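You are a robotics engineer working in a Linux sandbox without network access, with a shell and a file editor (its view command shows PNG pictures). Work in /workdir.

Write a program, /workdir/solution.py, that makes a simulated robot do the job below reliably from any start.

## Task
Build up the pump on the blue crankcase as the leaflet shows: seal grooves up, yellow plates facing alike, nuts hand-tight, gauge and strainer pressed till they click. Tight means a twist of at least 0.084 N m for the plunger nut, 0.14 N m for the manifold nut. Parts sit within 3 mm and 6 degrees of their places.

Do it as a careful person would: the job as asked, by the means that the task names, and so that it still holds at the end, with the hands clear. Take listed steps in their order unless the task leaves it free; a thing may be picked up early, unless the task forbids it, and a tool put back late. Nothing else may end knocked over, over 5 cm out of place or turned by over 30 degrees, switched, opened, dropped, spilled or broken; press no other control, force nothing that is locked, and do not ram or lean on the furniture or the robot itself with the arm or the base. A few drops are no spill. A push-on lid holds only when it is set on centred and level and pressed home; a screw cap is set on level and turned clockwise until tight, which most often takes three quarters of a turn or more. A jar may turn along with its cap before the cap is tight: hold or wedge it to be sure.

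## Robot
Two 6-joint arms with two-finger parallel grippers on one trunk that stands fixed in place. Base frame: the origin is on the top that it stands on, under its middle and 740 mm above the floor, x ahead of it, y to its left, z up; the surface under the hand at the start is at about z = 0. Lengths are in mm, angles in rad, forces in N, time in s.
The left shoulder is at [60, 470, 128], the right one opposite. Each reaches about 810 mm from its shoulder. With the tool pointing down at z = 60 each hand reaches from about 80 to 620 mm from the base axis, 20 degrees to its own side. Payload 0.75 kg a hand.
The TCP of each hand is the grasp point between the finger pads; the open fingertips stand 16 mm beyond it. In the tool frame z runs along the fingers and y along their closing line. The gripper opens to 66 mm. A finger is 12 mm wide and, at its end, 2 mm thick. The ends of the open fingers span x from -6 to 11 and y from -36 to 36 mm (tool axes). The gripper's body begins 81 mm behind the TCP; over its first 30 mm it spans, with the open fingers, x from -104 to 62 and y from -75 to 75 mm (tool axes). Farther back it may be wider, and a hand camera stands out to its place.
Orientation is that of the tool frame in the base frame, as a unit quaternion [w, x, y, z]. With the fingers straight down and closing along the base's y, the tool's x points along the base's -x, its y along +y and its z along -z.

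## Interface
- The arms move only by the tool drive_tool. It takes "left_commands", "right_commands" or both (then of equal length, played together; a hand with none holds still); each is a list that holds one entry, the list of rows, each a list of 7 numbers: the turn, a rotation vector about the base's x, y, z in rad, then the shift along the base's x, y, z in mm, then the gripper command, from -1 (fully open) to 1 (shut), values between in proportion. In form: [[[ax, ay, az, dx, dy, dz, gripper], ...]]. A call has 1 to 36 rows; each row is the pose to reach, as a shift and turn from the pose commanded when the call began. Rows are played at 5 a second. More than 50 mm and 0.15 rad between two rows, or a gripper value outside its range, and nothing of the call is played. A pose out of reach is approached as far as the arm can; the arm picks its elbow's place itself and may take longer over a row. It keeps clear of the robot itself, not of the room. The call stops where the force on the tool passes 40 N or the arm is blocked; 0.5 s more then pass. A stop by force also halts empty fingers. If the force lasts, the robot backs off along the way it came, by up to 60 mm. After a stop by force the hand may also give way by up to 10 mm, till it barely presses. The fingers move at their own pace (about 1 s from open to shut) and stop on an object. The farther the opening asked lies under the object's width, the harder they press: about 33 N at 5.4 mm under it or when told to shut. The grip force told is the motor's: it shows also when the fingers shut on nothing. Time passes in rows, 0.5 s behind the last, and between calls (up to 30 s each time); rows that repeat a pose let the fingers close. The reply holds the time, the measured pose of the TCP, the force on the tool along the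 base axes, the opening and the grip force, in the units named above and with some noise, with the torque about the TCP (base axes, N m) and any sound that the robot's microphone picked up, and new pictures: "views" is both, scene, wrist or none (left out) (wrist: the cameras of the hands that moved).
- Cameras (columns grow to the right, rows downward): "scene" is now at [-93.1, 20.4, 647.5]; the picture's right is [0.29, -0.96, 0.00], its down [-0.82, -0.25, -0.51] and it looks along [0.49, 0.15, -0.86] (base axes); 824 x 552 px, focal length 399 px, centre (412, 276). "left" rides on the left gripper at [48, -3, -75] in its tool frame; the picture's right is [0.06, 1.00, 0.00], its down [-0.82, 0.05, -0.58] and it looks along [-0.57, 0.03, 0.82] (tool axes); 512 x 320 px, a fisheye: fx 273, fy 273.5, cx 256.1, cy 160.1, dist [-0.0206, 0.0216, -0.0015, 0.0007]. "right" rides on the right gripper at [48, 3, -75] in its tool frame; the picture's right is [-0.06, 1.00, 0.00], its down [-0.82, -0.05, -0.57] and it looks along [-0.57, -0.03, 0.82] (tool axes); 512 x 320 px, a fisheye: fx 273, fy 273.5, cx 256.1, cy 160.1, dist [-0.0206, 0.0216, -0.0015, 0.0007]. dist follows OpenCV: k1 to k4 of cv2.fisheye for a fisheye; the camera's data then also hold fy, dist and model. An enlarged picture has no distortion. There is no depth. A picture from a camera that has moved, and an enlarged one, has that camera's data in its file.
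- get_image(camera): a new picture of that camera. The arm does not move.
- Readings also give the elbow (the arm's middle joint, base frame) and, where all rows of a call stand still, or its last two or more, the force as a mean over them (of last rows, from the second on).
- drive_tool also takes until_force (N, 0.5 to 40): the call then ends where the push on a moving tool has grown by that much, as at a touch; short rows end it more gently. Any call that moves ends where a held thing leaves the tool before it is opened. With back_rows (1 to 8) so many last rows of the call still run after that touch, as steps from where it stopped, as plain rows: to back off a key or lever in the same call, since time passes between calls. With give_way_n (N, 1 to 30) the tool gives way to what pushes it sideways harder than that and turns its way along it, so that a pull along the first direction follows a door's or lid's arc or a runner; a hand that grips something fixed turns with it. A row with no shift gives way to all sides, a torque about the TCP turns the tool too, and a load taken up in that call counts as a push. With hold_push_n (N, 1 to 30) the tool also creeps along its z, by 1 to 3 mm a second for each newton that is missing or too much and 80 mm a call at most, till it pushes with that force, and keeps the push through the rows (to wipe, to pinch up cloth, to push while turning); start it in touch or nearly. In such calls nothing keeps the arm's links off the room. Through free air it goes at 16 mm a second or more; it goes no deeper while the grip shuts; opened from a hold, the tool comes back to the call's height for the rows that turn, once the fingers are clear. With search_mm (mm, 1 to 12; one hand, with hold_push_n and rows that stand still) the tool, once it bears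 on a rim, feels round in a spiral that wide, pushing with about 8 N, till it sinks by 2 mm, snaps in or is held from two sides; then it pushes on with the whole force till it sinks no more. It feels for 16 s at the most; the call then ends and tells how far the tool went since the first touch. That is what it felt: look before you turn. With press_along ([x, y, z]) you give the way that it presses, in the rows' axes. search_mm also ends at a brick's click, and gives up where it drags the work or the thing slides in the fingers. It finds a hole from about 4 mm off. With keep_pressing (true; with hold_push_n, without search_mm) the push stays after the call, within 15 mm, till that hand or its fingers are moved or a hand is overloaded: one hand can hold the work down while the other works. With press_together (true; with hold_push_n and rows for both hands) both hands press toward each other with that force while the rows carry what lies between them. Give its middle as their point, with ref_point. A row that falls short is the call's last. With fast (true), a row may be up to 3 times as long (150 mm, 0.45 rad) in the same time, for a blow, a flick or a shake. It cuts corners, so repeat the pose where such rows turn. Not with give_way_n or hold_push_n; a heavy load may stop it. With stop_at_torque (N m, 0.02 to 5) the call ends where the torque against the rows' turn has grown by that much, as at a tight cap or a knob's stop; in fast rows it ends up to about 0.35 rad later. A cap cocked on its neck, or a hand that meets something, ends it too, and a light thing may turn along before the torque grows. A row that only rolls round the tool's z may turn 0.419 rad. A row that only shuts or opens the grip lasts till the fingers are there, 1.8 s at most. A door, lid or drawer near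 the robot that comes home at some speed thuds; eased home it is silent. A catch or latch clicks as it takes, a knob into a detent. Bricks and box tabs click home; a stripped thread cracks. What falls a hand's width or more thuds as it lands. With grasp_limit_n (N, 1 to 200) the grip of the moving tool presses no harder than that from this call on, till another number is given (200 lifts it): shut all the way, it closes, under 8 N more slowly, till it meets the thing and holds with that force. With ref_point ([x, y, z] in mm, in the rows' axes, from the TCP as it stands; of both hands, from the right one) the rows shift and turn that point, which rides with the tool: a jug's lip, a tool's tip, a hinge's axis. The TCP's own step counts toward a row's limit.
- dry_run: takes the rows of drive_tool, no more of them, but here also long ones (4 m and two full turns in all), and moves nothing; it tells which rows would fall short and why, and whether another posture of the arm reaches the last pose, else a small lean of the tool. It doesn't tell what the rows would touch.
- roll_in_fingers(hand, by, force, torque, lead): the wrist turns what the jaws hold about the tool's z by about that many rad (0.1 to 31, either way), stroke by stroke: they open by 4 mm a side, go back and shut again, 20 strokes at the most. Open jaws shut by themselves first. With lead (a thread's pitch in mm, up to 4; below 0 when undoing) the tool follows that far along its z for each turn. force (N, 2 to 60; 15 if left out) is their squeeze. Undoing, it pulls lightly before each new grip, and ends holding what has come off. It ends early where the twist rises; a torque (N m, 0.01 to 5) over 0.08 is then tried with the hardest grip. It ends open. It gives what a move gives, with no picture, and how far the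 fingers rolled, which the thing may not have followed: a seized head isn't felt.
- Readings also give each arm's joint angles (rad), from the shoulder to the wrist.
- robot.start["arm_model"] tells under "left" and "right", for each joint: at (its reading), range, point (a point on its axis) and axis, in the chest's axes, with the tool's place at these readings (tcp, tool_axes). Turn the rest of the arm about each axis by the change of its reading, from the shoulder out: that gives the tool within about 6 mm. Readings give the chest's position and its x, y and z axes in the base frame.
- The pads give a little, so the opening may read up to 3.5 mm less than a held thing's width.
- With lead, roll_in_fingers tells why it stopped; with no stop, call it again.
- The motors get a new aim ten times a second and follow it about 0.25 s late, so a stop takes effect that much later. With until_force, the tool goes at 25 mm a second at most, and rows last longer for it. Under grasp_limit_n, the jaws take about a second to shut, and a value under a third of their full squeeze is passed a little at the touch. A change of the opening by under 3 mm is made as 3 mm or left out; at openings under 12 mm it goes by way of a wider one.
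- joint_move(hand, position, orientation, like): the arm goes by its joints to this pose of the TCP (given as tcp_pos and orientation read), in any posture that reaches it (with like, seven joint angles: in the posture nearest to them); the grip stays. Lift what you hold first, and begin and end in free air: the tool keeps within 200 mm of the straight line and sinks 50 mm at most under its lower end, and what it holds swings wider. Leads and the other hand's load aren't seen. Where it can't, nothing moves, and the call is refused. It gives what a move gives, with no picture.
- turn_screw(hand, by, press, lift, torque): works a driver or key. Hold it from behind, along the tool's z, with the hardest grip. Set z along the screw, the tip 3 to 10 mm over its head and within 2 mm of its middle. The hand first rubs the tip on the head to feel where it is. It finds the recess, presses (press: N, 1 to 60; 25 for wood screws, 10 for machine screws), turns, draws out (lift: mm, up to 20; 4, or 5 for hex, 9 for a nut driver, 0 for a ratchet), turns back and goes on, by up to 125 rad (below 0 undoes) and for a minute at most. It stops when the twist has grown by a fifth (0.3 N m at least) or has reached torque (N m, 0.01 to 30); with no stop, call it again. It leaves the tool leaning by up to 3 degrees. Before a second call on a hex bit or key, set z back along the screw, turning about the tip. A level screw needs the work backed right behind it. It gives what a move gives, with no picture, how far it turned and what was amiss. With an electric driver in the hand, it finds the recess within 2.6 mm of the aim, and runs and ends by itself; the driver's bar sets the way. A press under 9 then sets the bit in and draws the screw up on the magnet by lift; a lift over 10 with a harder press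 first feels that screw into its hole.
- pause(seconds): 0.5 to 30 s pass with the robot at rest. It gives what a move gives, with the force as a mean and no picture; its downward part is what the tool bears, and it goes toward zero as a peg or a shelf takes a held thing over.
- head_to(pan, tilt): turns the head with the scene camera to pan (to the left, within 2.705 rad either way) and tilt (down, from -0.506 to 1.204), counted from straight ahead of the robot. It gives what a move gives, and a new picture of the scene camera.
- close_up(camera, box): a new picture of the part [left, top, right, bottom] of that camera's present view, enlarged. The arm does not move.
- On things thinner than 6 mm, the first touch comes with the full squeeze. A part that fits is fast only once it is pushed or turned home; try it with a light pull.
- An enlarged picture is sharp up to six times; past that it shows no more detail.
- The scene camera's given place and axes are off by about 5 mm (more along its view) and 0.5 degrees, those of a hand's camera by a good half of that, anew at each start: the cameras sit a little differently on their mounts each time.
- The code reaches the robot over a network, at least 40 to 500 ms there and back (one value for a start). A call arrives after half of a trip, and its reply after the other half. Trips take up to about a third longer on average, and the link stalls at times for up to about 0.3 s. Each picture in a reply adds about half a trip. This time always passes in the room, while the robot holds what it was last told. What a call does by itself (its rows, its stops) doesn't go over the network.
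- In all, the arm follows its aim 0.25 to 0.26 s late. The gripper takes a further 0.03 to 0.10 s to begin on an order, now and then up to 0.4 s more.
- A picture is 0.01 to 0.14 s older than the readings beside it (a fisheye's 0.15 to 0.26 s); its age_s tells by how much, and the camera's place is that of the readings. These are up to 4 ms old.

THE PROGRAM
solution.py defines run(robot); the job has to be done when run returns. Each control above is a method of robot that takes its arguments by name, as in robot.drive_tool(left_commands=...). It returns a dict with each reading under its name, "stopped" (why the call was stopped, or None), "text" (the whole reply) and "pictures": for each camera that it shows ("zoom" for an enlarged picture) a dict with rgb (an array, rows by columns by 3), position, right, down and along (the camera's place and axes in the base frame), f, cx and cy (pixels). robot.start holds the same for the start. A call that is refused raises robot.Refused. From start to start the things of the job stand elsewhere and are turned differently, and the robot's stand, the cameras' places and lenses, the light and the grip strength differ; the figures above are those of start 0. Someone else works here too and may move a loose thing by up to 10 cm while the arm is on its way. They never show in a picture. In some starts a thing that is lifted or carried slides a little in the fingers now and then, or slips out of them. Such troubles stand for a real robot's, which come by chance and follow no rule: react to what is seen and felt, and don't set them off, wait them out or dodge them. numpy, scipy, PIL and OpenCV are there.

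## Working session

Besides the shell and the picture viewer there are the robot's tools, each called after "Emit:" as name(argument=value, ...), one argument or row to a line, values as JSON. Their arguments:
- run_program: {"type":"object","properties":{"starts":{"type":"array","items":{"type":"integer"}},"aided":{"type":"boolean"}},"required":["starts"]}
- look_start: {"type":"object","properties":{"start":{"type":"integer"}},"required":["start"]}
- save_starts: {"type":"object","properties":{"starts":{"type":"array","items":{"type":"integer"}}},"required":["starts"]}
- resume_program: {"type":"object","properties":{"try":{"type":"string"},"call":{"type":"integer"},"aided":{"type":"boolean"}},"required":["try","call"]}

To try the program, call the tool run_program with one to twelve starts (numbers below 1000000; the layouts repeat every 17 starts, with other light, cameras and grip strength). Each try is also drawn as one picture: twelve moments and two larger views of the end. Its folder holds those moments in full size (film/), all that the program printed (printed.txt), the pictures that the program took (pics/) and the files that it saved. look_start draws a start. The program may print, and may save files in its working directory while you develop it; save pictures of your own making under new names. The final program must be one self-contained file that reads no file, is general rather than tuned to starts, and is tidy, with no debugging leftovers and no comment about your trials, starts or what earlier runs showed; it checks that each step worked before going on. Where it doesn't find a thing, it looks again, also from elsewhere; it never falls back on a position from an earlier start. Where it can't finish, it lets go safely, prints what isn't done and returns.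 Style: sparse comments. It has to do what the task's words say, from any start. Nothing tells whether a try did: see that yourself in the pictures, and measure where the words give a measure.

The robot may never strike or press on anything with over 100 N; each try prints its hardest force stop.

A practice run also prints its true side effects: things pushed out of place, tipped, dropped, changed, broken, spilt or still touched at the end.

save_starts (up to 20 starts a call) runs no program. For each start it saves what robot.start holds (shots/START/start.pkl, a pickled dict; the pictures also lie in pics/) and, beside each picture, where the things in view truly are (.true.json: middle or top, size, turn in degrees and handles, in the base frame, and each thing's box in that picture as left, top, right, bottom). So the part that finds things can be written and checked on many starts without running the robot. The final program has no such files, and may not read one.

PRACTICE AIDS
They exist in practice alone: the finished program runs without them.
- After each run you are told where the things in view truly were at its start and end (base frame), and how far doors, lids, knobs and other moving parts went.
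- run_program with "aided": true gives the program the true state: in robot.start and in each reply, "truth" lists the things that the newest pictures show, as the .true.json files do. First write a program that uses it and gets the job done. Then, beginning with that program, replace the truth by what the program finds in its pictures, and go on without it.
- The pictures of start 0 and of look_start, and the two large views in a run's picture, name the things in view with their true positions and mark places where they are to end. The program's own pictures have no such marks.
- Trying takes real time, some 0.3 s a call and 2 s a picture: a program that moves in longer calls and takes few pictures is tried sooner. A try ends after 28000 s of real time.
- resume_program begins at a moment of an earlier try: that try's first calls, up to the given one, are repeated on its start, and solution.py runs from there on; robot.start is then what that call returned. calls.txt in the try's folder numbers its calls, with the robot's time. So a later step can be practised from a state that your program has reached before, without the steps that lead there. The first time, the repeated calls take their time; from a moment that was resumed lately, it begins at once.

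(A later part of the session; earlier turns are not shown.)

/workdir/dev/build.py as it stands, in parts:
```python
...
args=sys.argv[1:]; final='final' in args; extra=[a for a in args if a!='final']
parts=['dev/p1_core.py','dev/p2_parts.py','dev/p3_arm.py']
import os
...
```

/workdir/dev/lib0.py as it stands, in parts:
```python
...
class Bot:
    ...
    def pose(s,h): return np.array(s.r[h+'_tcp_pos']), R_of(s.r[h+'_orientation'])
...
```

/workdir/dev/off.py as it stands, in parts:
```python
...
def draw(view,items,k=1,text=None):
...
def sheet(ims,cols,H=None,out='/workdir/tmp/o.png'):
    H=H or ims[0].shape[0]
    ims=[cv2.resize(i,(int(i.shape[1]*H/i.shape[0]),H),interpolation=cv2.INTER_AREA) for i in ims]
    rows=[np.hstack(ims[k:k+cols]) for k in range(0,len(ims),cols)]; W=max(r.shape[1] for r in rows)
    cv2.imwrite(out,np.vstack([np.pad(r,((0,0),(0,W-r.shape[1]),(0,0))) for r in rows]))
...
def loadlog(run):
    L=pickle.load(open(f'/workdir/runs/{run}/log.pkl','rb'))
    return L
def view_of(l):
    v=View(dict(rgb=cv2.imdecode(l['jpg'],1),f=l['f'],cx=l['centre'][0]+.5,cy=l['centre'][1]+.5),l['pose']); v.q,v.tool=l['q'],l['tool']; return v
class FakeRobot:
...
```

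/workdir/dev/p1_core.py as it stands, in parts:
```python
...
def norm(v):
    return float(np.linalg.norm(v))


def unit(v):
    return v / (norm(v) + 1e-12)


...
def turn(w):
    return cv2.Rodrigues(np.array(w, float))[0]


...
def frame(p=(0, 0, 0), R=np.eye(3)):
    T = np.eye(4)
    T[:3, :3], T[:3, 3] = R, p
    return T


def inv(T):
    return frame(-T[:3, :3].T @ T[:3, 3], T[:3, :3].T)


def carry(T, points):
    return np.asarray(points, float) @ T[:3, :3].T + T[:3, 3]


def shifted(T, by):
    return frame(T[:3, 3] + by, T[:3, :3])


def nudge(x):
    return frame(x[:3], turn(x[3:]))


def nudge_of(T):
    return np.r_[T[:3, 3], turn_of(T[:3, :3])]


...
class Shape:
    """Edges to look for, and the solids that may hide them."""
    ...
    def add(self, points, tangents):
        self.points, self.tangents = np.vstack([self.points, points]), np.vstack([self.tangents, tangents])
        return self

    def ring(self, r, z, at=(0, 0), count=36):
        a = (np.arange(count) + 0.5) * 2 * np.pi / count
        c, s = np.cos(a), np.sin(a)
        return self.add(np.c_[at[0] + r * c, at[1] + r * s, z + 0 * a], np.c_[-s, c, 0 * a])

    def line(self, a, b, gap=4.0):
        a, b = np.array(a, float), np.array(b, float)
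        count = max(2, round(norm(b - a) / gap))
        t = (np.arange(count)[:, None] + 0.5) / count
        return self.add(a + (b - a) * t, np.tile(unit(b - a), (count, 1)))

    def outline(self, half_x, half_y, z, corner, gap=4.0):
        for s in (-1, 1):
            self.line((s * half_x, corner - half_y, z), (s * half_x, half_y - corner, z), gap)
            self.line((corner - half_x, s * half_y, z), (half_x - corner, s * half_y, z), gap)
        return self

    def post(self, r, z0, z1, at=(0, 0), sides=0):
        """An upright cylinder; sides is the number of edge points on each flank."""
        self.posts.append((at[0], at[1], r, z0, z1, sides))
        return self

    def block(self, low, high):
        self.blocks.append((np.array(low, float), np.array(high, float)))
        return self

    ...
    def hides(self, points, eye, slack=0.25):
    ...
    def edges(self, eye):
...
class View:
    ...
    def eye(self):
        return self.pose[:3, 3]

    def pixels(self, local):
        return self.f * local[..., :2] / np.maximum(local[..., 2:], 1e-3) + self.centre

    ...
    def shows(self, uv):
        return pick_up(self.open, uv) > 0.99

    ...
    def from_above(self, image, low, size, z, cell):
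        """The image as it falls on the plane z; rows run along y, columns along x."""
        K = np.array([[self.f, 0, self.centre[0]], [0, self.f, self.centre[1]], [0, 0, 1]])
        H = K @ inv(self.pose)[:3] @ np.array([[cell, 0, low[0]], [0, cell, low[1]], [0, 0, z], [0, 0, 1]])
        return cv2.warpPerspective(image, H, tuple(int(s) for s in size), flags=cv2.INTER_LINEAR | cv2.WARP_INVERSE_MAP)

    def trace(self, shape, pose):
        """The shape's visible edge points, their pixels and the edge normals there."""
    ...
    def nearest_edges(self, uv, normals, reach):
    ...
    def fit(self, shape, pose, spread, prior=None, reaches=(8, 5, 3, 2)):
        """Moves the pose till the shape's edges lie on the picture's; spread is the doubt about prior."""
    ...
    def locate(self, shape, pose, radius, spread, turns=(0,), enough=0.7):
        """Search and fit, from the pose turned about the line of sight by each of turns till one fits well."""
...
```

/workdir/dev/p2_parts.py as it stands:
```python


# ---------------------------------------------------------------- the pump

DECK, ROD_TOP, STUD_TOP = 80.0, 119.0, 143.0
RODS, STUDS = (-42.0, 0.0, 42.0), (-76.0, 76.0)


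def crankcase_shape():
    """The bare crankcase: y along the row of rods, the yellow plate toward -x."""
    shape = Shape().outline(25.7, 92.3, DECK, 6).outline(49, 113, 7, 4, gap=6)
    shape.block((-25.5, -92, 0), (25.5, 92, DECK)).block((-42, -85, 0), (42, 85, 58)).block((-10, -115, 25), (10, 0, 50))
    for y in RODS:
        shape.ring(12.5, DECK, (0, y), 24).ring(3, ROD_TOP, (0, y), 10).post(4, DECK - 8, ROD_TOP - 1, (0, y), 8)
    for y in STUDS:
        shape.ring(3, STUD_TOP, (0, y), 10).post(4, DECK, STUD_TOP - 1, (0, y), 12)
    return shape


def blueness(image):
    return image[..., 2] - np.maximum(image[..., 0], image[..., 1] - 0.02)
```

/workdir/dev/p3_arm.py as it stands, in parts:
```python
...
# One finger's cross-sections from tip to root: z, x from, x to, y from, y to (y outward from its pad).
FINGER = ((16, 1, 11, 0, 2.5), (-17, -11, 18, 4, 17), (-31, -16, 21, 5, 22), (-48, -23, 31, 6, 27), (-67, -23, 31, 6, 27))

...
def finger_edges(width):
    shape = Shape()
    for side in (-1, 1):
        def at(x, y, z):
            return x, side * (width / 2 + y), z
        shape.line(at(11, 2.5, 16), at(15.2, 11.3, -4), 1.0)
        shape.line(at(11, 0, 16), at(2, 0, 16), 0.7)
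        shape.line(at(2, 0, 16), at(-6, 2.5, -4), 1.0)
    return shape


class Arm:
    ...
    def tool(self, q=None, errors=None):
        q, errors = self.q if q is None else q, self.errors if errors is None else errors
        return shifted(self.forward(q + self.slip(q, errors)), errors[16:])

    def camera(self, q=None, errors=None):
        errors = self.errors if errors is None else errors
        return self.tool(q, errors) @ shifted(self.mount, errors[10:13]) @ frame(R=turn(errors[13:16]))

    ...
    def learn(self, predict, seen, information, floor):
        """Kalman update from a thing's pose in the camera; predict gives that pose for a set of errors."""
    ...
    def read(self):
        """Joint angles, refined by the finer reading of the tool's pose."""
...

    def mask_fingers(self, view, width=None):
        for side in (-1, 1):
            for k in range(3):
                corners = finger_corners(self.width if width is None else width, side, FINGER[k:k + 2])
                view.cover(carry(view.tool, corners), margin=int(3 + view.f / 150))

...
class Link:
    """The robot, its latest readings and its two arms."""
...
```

View /workdir/tmp/o.png

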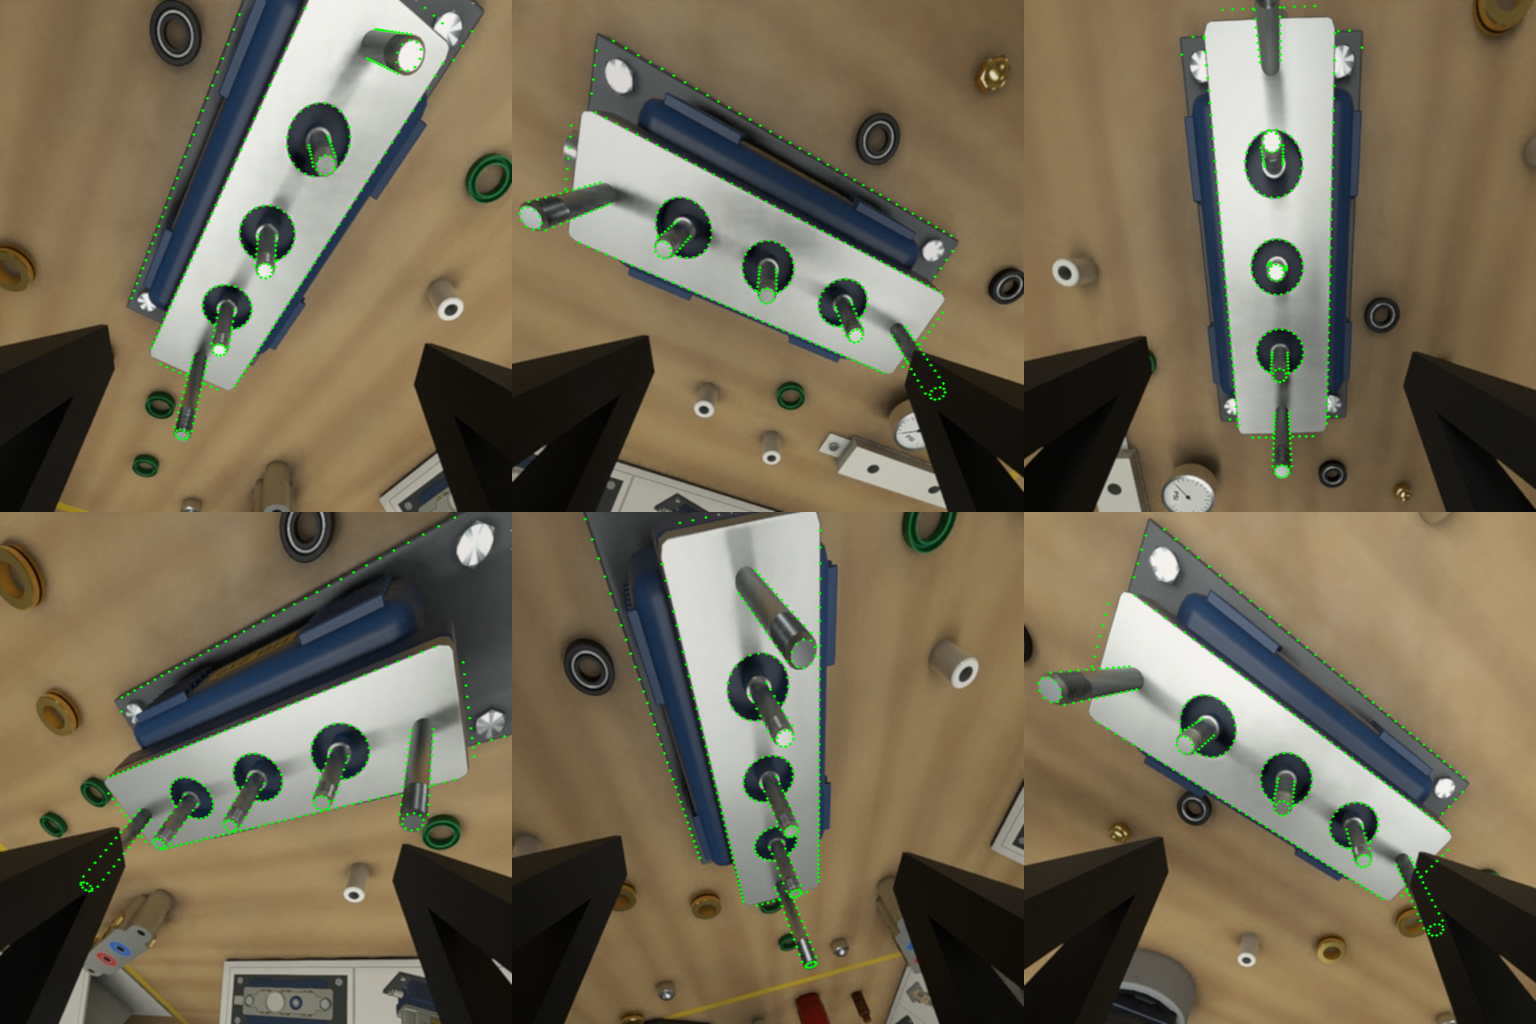

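```bash
cd /workdir && cat >> dev/off.py <<'EOF'
def all_edges(shape,eye):
    h=shape.hides; shape.hides=lambda p,e,slack=.25: np.zeros(len(p),bool)
    P,T=shape.edges(eye); del shape.hides
    return P,T,~shape.hides(P,eye)
def bundle(make,G,items,free,rounds=(8,5,3,2,2),spread=(10,10,10,.1,.1,.1),quiet=False):
    """items: list of [view,pose,(prior)]; refines the named entries of G"""
    G=dict(G); S=np.diag(1/np.array(spread,float)**2)
    for reach in rounds:
        base=make(G); vs=[make({**G,k:G[k]+1e-4}) for k in free]; A=np.eye(len(free))*.3; b=np.zeros(len(free)); shares=[]
        for it in items:
            view=it[0]; prior=it[2] if len(it)>2 else None
            f=view.fit(base,it[1],spread,prior=prior,reaches=(reach,)); it[1]=f.pose; shares.append(f.share)
            tc=inv(view.pose)@f.pose; eye=inv(tc)[:3,3]; P,T,seen=all_edges(base,eye); loc=carry(tc,P); uv=view.pixels(loc)
            al=view.pixels(carry(tc,P+.01*T))-uv; al/=np.linalg.norm(al,axis=1,keepdims=True)+1e-12; n=np.c_[-al[:,1],al[:,0]]
            off,st=view.nearest_edges(uv,n,reach); w=st*seen*view.shows(uv)/(1+(off/max(.6,reach/2.5))**2)
            pull=(np.c_[n,-(n*loc[:,:2]).sum(1)/loc[:,2]]*view.f/loc[:,2:])@tc[:3,:3]; Jp=np.c_[pull,np.cross(P,pull)]
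            Jg=np.array([((lambda Q: Q-P if len(Q)==len(P) else 0*P)(all_edges(v,eye)[0])*pull).sum(1)/1e-4 for v in vs]).T
            Hpp=Jp.T@(Jp*w[:,None])+S; Hpg=Jp.T@(Jg*w[:,None]); K=np.linalg.solve(Hpp,Hpg).T
            gp=Jp.T@(w*off)+(S@nudge_of(inv(f.pose)@prior) if prior is not None else 0)
            A+=Jg.T@(Jg*w[:,None])-K@Hpg; b+=Jg.T@(w*off)-K@gp
        d=np.linalg.solve(A,b)
        for k,x in zip(free,d): G[k]+=x
    if not quiet: print('share %.3f'%np.mean(shares),{k:(round(float(G[k]),2),round(float(s),2)) for k,s in zip(free,np.sqrt(np.diag(np.linalg.inv(A))))})
    return G
EOF
cat > tmp/ba2.py <<'EOF'
exec(open('dev/off.py').read())
def make(g):
    s=Shape().outline(g['dx'],g['dy'],DECK,6).outline(g['bx'],g['by'],g['bz'],4,gap=6)
    s.block((-25.5,-88,0),(25.5,88,DECK)).block((-45,-80,0),(45,80,58)).block((-10,-115,25),(10,0,50))
    for y in RODS: s.ring(g['br'],DECK,(0,y),24).ring(g['rt'],g['rz'],(0,y),10).post(g['rr'],DECK-2,117,(0,y),8)
    for y in (-g['sy'],g['sy']): s.ring(g['st'],g['sz'],(0,y),10).post(g['sr'],DECK,141,(0,y),12)
    return s
G=dict(dx=25.7,dy=89,bx=49,by=113,bz=7,br=12.5,rt=3,rz=119,rr=4,sy=76,st=3,sz=143,sr=4)
link=Link(FakeRobot()); items=[]
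for s in range(9):
    for l in loadlog(f'012_start{s}'):
        if l['tag']=='cal' and l['share']>.8 and s%2==0:
            v=view_of(l); link.arms[0].mask_fingers(v,l['width']); items.append([v,l['fit']])
print(len(items))
G=bundle(make,G,items,list(G),rounds=(8,8,5,5,3,3,2,2,2))
sheet([draw(v,[(make(G),p,(0,255,0))]) for v,p in items[3:40:7]],3)
EOF
python tmp/ba2.py
```

```text
80
share 0.962 {'dx': (25.71, 0.01), 'dy': (89.61, 0.02), 'bx': (49.91, 0.03), 'by': (114.78, 0.07), 'bz': (5.92, 0.14), 'br': (12.51, 0.01), 'rt': (3.0, 0.01), 'rz': (119.37, 0.04), 'rr': (3.9, 0.01), 'sy': (75.99, 0.02), 'st': (3.01, 0.01), 'sz': (144.27, 0.05), 'sr': (3.84, 0.01)}
```

View /workdir/tmp/o.png

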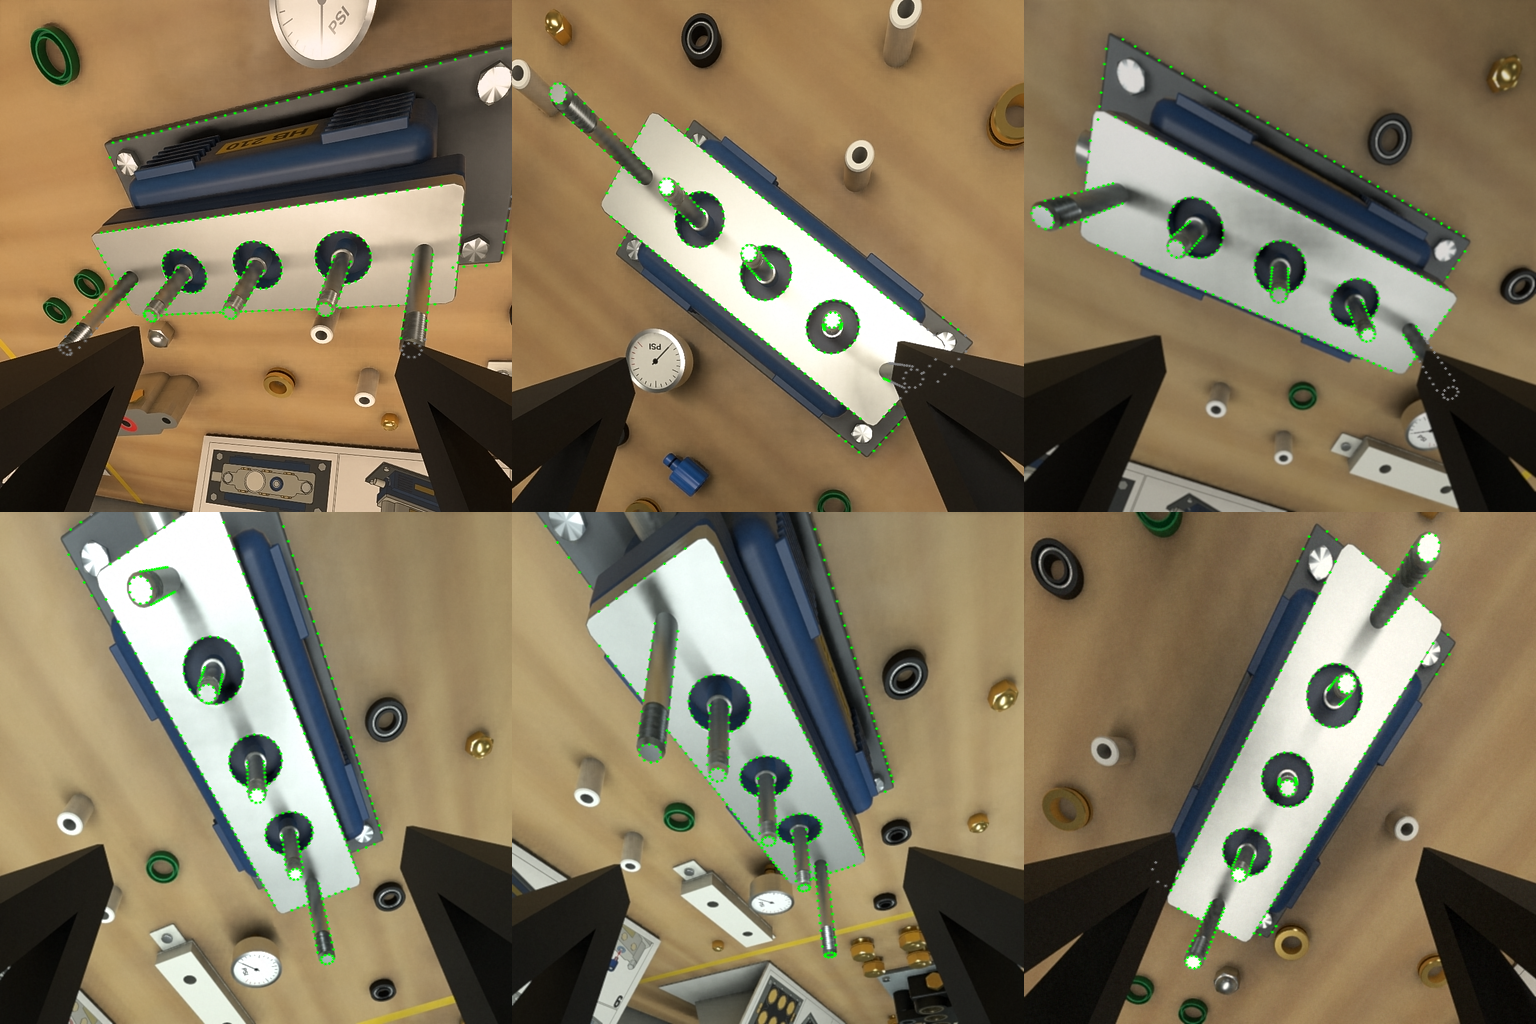

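```bash
cd /workdir && python - <<'EOF'
s=open('dev/p2_parts.py').read()
a=s.index('DECK, ROD_TOP'); b=s.index('def blueness')
s=s[:a]+'''DECK, ROD_TOP, STUD_TOP = 80.0, 119.4, 144.3
RODS, STUDS = (-42.0, 0.0, 42.0), (-76.0, 76.0)


def crankcase_shape():
    """The bare crankcase: y along the row of rods, the yellow plate toward -x."""
    shape = Shape().outline(25.7, 89.6, DECK, 6).outline(50, 115, 6, 4, gap=6)
    shape.block((-25.5, -89, 0), (25.5, 89, DECK)).block((-45, -80, 0), (45, 80, 58)).block((-10, -115, 25), (10, 0, 50))
    for y in RODS:
        shape.ring(12.5, DECK, (0, y), 24).ring(3, ROD_TOP, (0, y), 10).post(3.9, DECK - 2, ROD_TOP - 2, (0, y), 8)
    for y in STUDS:
        shape.ring(3, STUD_TOP, (0, y), 10).post(3.85, DECK, STUD_TOP - 3, (0, y), 12)
    return shape


'''+s[b:]
open('dev/p2_parts.py','w').write(s)
EOF
cat > tmp/k2.py <<'EOF'
exec(open('dev/off.py').read())
sh=crankcase_shape(); out=[]; ims=[]
for s in range(9):
    L=loadlog(f'012_start{s}'); pump=L[0]['pump']; link=Link(FakeRobot(s))
    t=[view_of(l) for l in L if l['tag']=='tile'][4]; f=t.fit(sh,pump,(8,8,5,.007,.007,.1),reaches=(5,3,2)); print(s,'scene',nudge_of(inv(pump)@f.pose)*[1,1,1,57,57,57],round(f.share,2))
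    for arm in link.arms:
        obs=[]
        for l in L:
            if l['tag']=='cal' and l['arm']==arm.name:
                v=view_of(l); arm.mask_fingers(v,l['width']); f=v.locate(sh,l['fit'],10,(10,10,10,.1,.1,.1),(0,.04,-.04))
                if f.share>.75: obs.append((v.q,inv(v.pose)@f.pose,f.information))
        for q,seen,info in obs: arm.learn(lambda e: inv(arm.camera(q,e))@pump,seen,info,(.3,.3,.3,.003,.003,.003))
        r=np.array([nudge_of(inv(seen)@inv(arm.camera(q))@pump) for q,seen,info in obs])
        print('  ',len(obs),'rms',np.sqrt((r**2).mean(0))*[1,1,1,57,57,57],'mount',arm.errors[10:13],np.sqrt(np.diag(arm.doubt))[10:13],'flex',arm.errors[6:10]*1000)
        l=[l for l in L if l['tag']=='fingers' and l['arm']==arm.name][0]; v=view_of(l); v.pose=v.pose@inv(arm.camera(v.q,l['errors']))@arm.camera(v.q); v.tool=arm.tool(v.q)
        out.append(dict(s=s,arm=arm.name,obs=obs,pump=pump,errors=arm.errors,doubt=arm.doubt,fingers=(l,inv(v.pose)@v.tool)))
        if s<3: ims.append(draw(v,[(finger_edges(l['width']),v.tool,(0,255,0))]))
pickle.dump(out,open('tmp/k2.pkl','wb')); sheet(ims,3)
EOF
python tmp/k2.py
```

```text
0 scene [ 2.83  1.04 -2.78  0.25 -0.68  0.25] 0.98
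   8 rms [0.39 0.19 0.17 0.05 0.17 0.04] mount [ 3.35 -2.86 -1.66] [0.36 0.43 1.16] flex [ 0.03 -0.08 -1.72  4.38]
   8 rms [0.17 0.2  0.14 0.09 0.08 0.04] mount [-1.37 -1.13  1.61] [0.36 0.42 1.76] flex [-0.75 -1.18 -1.6  -0.2 ]
1 scene [ 2.3   0.01 -2.07 -0.04 -0.65 -0.04] 0.98
   8 rms [0.24 0.16 0.09 0.07 0.15 0.03] mount [-1.    1.84  2.2 ] [0.36 0.42 1.31] flex [-0.07 -0.42  0.3  -3.74]
   8 rms [0.42 0.26 0.18 0.12 0.22 0.09] mount [-2.76 -1.81  1.73] [0.36 0.41 1.52] flex [-0.27 -0.24  3.56 -4.31]
2 scene [ 2.52 -0.17 -2.17 -0.09 -0.7  -0.08] 0.98
   8 rms [0.21 0.13 0.17 0.07 0.11 0.04] mount [-1.44  0.43  3.12] [0.36 0.42 1.48] flex [-0.15 -0.57 -1.76 -1.78]
   8 rms [0.37 0.34 0.15 0.13 0.15 0.04] mount [ 0.27 -1.33 -1.31] [0.36 0.42 1.44] flex [-0.7  -2.41  3.26 -3.91]
3 scene [ 2.66  0.15 -2.69  0.   -0.59  0.01] 0.99
   8 rms [0.32 0.31 0.18 0.1  0.16 0.04] mount [ 0.95 -1.36 -1.73] [0.36 0.42 1.3 ] flex [ 0.05  0.26  2.22 -4.01]
   8 rms [0.22 0.2  0.13 0.1  0.15 0.03] mount [1.1  1.44 1.72] [0.36 0.43 1.53] flex [-0.21 -0.36  2.98 -5.12]
4 scene [ 1.57 -0.14 -1.35 -0.11 -0.5  -0.11] 0.99
   8 rms [0.2  0.23 0.14 0.1  0.13 0.04] mount [ 1.8   1.5  -3.48] [0.36 0.43 1.31] flex [ 0.48  0.33  4.53 -2.31]
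   8 rms [0.24 0.11 0.21 0.1  0.16 0.04] mount [ 0.72 -0.45  0.08] [0.37 0.43 1.59] flex [-0.34 -0.06  2.8  -3.22]
5 scene [ 2.87  1.8  -3.07  0.35 -0.6   0.25] 0.93
   8 rms [0.3  0.12 0.16 0.06 0.2  0.02] mount [-5.23 -3.16  6.66] [0.36 0.4  1.15] flex [-0.19 -0.98 -5.05 -2.51]
   8 rms [0.41 0.44 0.39 0.19 0.26 0.12] mount [-3.31 -0.7   2.89] [0.37 0.42 1.84] flex [ 0.54 -2.39 -0.84 -4.13]
6 scene [ 2.85 -0.46 -2.63 -0.12 -0.7  -0.11] 0.98
   8 rms [0.12 0.12 0.15 0.05 0.07 0.02] mount [-3.01 -1.63  2.35] [0.36 0.42 1.48] flex [-0.29 -0.14 -0.69 -4.04]
   8 rms [0.29 0.22 0.14 0.12 0.18 0.04] mount [0.32 0.37 0.19] [0.36 0.42 1.29] flex [-0.39 -0.44  5.18 -6.61]
7 scene [ 1.7   0.28 -1.76  0.02 -0.41  0.05] 0.99
   8 rms [0.2  0.14 0.15 0.07 0.14 0.04] mount [-3.12 -2.78 -0.53] [0.36 0.41 1.21] flex [ 0.37  0.39  3.49 -2.95]
   8 rms [0.21 0.12 0.19 0.07 0.15 0.03] mount [ 3.68  0.84 -1.06] [0.36 0.44 1.62] flex [-0.42 -1.2   2.49 -0.54]
8 scene [ 1.95 -0.08 -1.77 -0.1  -0.54 -0.08] 0.99
   8 rms [0.19 0.11 0.16 0.09 0.13 0.03] mount [ 1.81 -1.1   0.71] [0.36 0.43 1.33] flex [-0.15 -0.29 -0.07 -3.4 ]
   8 rms [0.2  0.2  0.13 0.08 0.14 0.05] mount [ 0.16  0.75 -3.54] [0.37 0.43 1.54] flex [-0.19 -0.89  6.75 -0.87]
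```

View /workdir/tmp/o.png

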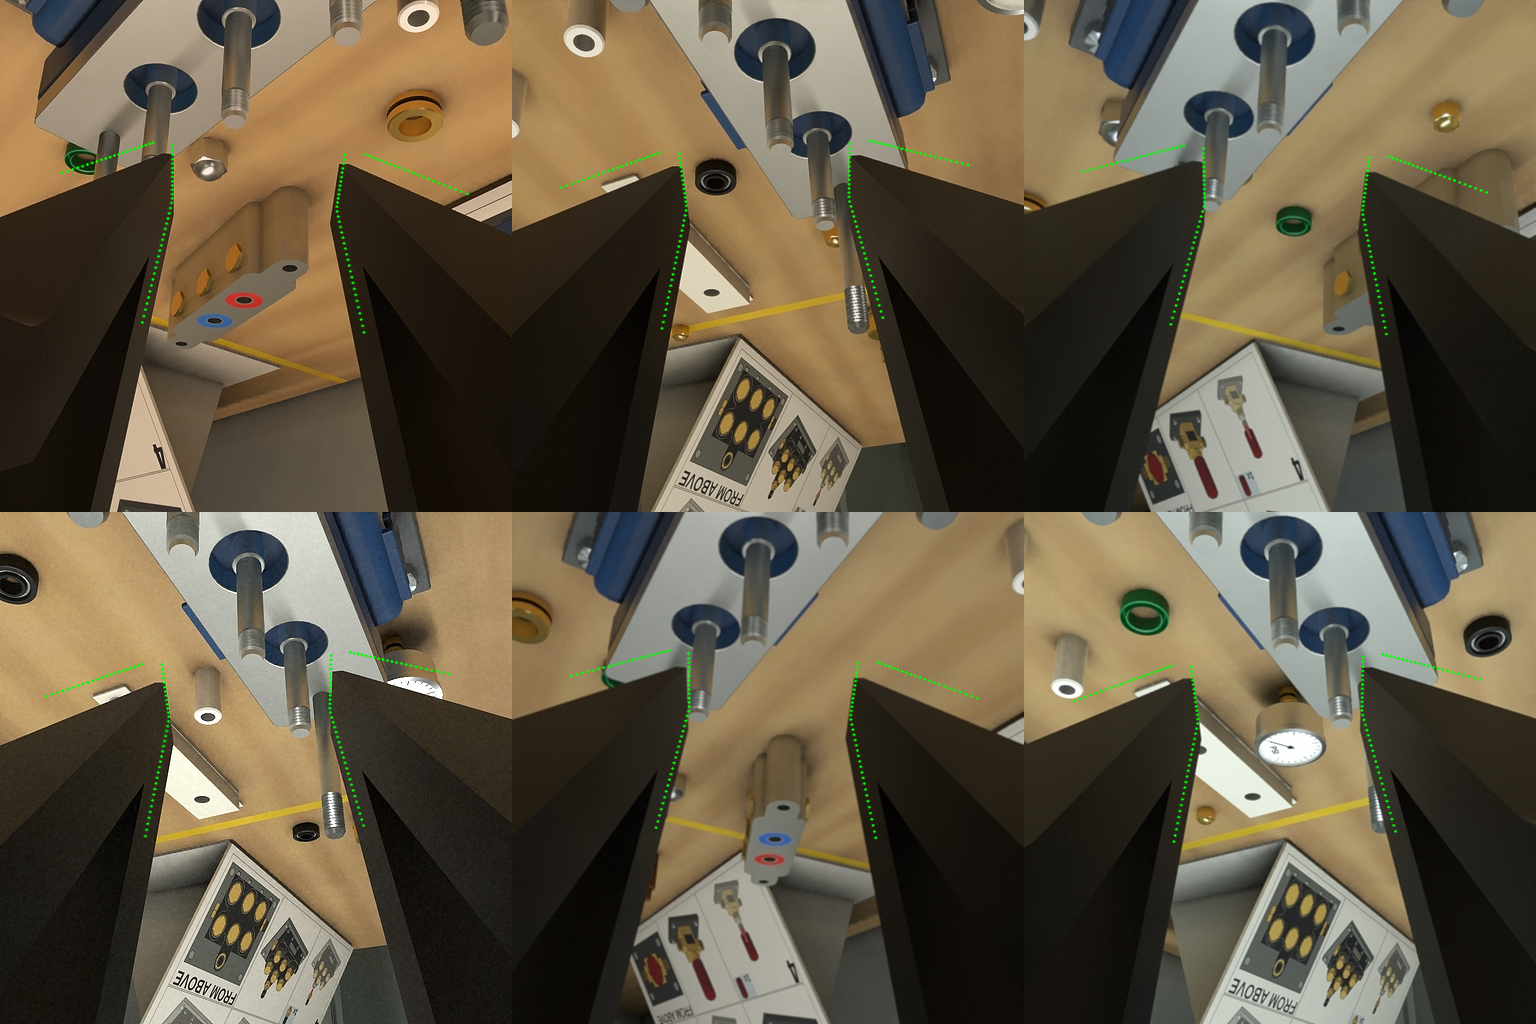

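```bash
cd /workdir && cat > tmp/ba3.py <<'EOF'
exec(open('dev/off.py').read())
out=pickle.load(open('tmp/k2.pkl','rb')); link=Link(FakeRobot())
from scipy.optimize import least_squares
def make(g,width):
    s=Shape()
    for side in (-1,1):
        at=lambda x,y,z:(x,side*(width/2+y),z)
        def ln(a,b,n):
            a,b=np.array(a),np.array(b); t=(np.arange(n)[:,None]+.5)/n; s.add(a+(b-a)*t,np.tile(unit(b-a),(n,1)))
        ln(at(g[0],g[1],g[2]),at(g[3],g[4],-4),20)
        ln(at(8.5,g[5],g[6]),at(3,g[7],g[6]),10)
        ln(at(g[8],g[9],g[10]),at(g[11],g[12],-4),20)
    return s
g=np.array([9.3,2.5,15,13.2,11.3, 0,16,0, 1.5,0.3,15,-6,2.5]); g0=g.copy()
items=[]
for k,o in enumerate(out):
    l,rel=o['fingers']; v=view_of(l); v.pose=np.eye(4); items.append((k,v,l['width'],rel))
    L=[l for l in loadlog(f"012_start{o['s']}") if l['tag']=='cal' and l['arm']==o['arm']]
    for l in L[1:4]: v=view_of(l); v.pose=np.eye(4); items.append((k,v,l['width'],rel))
dx=np.zeros((len(out),6))
for reach in (14,10,6,4,3,2):
    data=[]
    for k,v,w,rel in items:
        r=reach if w<30 else max(2,reach*.4); T=shifted(rel,rel[:3,:3]@dx[k,:3])@frame(R=turn(dx[k,3:]))
        P,uv,n=v.trace(make(g,w),T); off,st=v.nearest_edges(uv,n,int(r)); st=st*v.shows(uv); data.append((n,(uv*n).sum(1)+off,st))
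    def f(x):
        g=x[:13]; d=x[13:].reshape(-1,6); r=[(g-g0)/3*.5,(d/[.4,.4,1.4,.002,.002,.002]).ravel()*.5]; c={}
        for (k,v,w,rel),(n,goal,st) in zip(items,data):
            T=rel@nudge(d[k]); r.append(st*((v.pixels(carry(T,make(g,w).points))*n).sum(1)-goal)*.5)
        return np.concatenate(r)
    from scipy.sparse import lil_matrix
    S=lil_matrix((13+6*len(out)+100*len(items),13+6*len(out))); S[:,:13]=1; S[:13+6*len(out),13:]=np.eye(13+6*len(out))[:,13:]
    for i,it in enumerate(items): S[13+6*len(out)+100*i:13+6*len(out)+100*i+100,13+6*it[0]:19+6*it[0]]=1
    s=least_squares(f,np.r_[g,dx.ravel()],jac_sparsity=S,loss='soft_l1',f_scale=.5,max_nfev=12,x_scale=np.r_[np.ones(13),np.tile([1,1,1,.005,.005,.005],len(out))]); g=s.x[:13]; dx=s.x[13:].reshape(-1,6)
    print(g,np.median(np.abs(s.fun[200:])))
print(dx[:,:3].T, np.degrees(dx[:,3:]).std(0))
sheet([draw(v,[(make(g,w),rel@nudge(dx[k]),(0,255,0))]) for k,v,w,rel in [items[i] for i in (0,1,12,24,40,44)]],3,400)
EOF
python tmp/ba3.py
```

```text
[10.13  5.64  8.68 12.7  10.79 -0.11 16.34 -0.15 -1.41  0.12  8.78 -6.14  1.29] 0.04947808233751516
[ 7.95  1.35 18.87 12.54 11.13 -0.08 16.44 -0.12 -5.12  0.89  5.68 -8.61  1.9 ] 0.05696023263875816
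[ 8.72  3.29 14.13 12.5  10.97 -0.07 16.22 -0.11 -2.8   0.28 12.28 -8.63  1.92] 0.06553829853265825
[ 8.87  3.33 13.67 12.46 10.99 -0.07 16.15 -0.11 -1.04 -0.2  17.05 -8.62  1.92] 0.058406178545013177
[ 8.53  2.55 15.43 12.46 11.02 -0.08 16.18 -0.11 -1.61 -0.02 15.18 -8.67  1.93] 0.06138569204031796
[ 8.7   2.93 14.57 12.46 11.01 -0.07 16.18 -0.1  -1.33 -0.12 16.14 -8.63  1.92] 0.058590932576748855
[[-0.4   0.04 -0.05 -0.18  0.13  0.17 -0.01 -0.   -0.06 -0.04 -0.07  0.06  0.08  0.03  0.05 -0.11  0.01  0.16]
 [-0.06  0.01 -0.21  0.18 -0.26 -0.08 -0.18 -0.12 -0.11 -0.09 -0.22 -0.14  0.04  0.18 -0.04 -0.17 -0.05 -0.15]
 [ 2.03  0.03 -0.35 -1.09 -1.04  0.07  1.12  0.11  2.07  0.33 -0.84 -3.51 -1.16 -0.8   0.33  2.01  0.    0.9 ]] [0.1  0.03 0.21]
```

View /workdir/tmp/o.png

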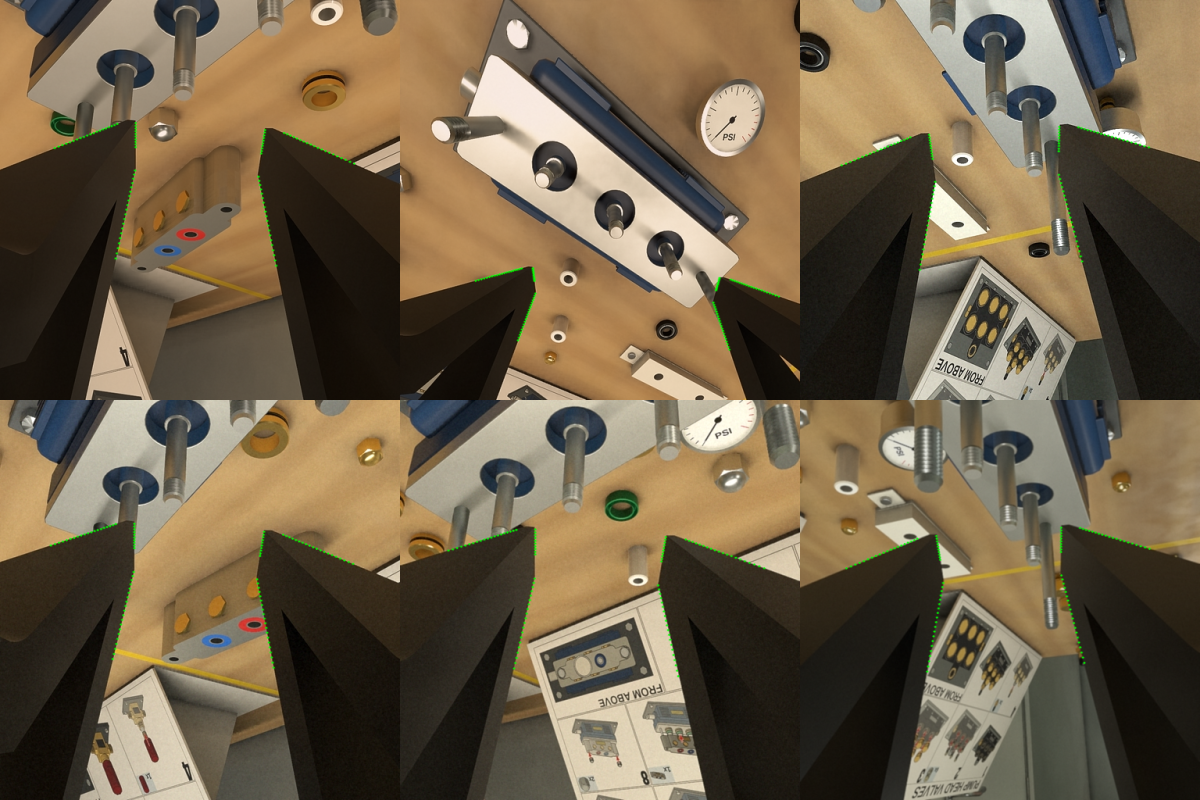

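```bash
cd /workdir && python - <<'EOF'
s=open('dev/p3_arm.py').read()
a=s.index("        shape.line(at(11, 2.5, 16)"); b=s.index("    return shape\n\n\nclass Arm")
s=s[:a]+'''        shape.line(at(8.7, 2.93, 14.57), at(12.46, 11.01, -4), 1.0)
        shape.line(at(7.8, -0.08, 16.18), at(-0.6, -0.1, 16.18), 0.7)
        shape.line(at(-1.6, -0.05, 15.4), at(-8.63, 1.92, -4), 1.0)
'''+s[b:]
s=s.replace("FINGER = ((16, 1, 11, 0, 2.5), (-17, -11, 18, 4, 17), (-31, -16, 21, 5, 22), (-48, -23, 31, 6, 27), (-67, -23, 31, 6, 27))","FINGER = ((16.2, -1.5, 8.5, 0, 2.5), (-17, -13.5, 15.5, 3, 17), (-31, -18, 19, 4, 22), (-48, -25, 29, 6, 27), (-67, -25, 29, 6, 27))")
s=s.replace('''    def mask_fingers(self''','''    def learn_mount(self, view):
        """Learns where the camera sits from the empty fingers in its picture."""
        fit = view.locate(finger_edges(self.width), view.tool, 8, (3, 3, 3, 0.004, 0.004, 0.004))
        if fit.share > 0.7:
            self.learn(lambda errors: inv(self.camera(view.q, errors)) @ self.tool(view.q, errors),
                       inv(view.pose) @ fit.pose, fit.information, (0.3, 0.3, 0.3, 0.01, 0.01, 0.01))

    def mask_fingers(self''')
open('dev/p3_arm.py','w').write(s)
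EOF
cat > tmp/w1.py <<'EOF'
exec(open('dev/off.py').read())
ims=[]
for s in (0,1,2,5,7,8):
    L=loadlog(f'012_start{s}'); v=view_of(L[0]); pump=L[0]['pump']
    low,size,cell=(-60,pump[1,3]-560),(360,560),2
    top=v.from_above(v.image,low,size,0,cell)
    lg=np.log(top+.02); a=lg[...,0]-lg[...,1]; b=lg[...,1]-lg[...,2]; l=lg.mean(2)
    m=np.s_[150:410,70:260]; a0,b0,l0=[np.median(x[m]) for x in (a,b,l)]; print(s,a0,b0,l0)
    f=lambda x:np.clip(x,0,255).astype(np.uint8).transpose(1,0,2)[::-1,::-1]
    if s in (0,2,7): ims+=[f(top[...,::-1]**2*255),f(np.dstack([128+(b-b0)*700]*3)),f(np.dstack([128+(a-a0)*1000]*3))]
sheet(ims,3)
EOF
python tmp/w1.py
```

```text
0 0.13835244 0.20544256 -0.27166238
1 0.09401625 0.17542669 -0.24868988
2 0.06670408 0.13162987 -0.28385738
5 0.09000622 0.18256377 -0.3075324
7 0.10637024 0.20514461 -0.31710565
8 0.074308425 0.1588635 -0.22236496
```

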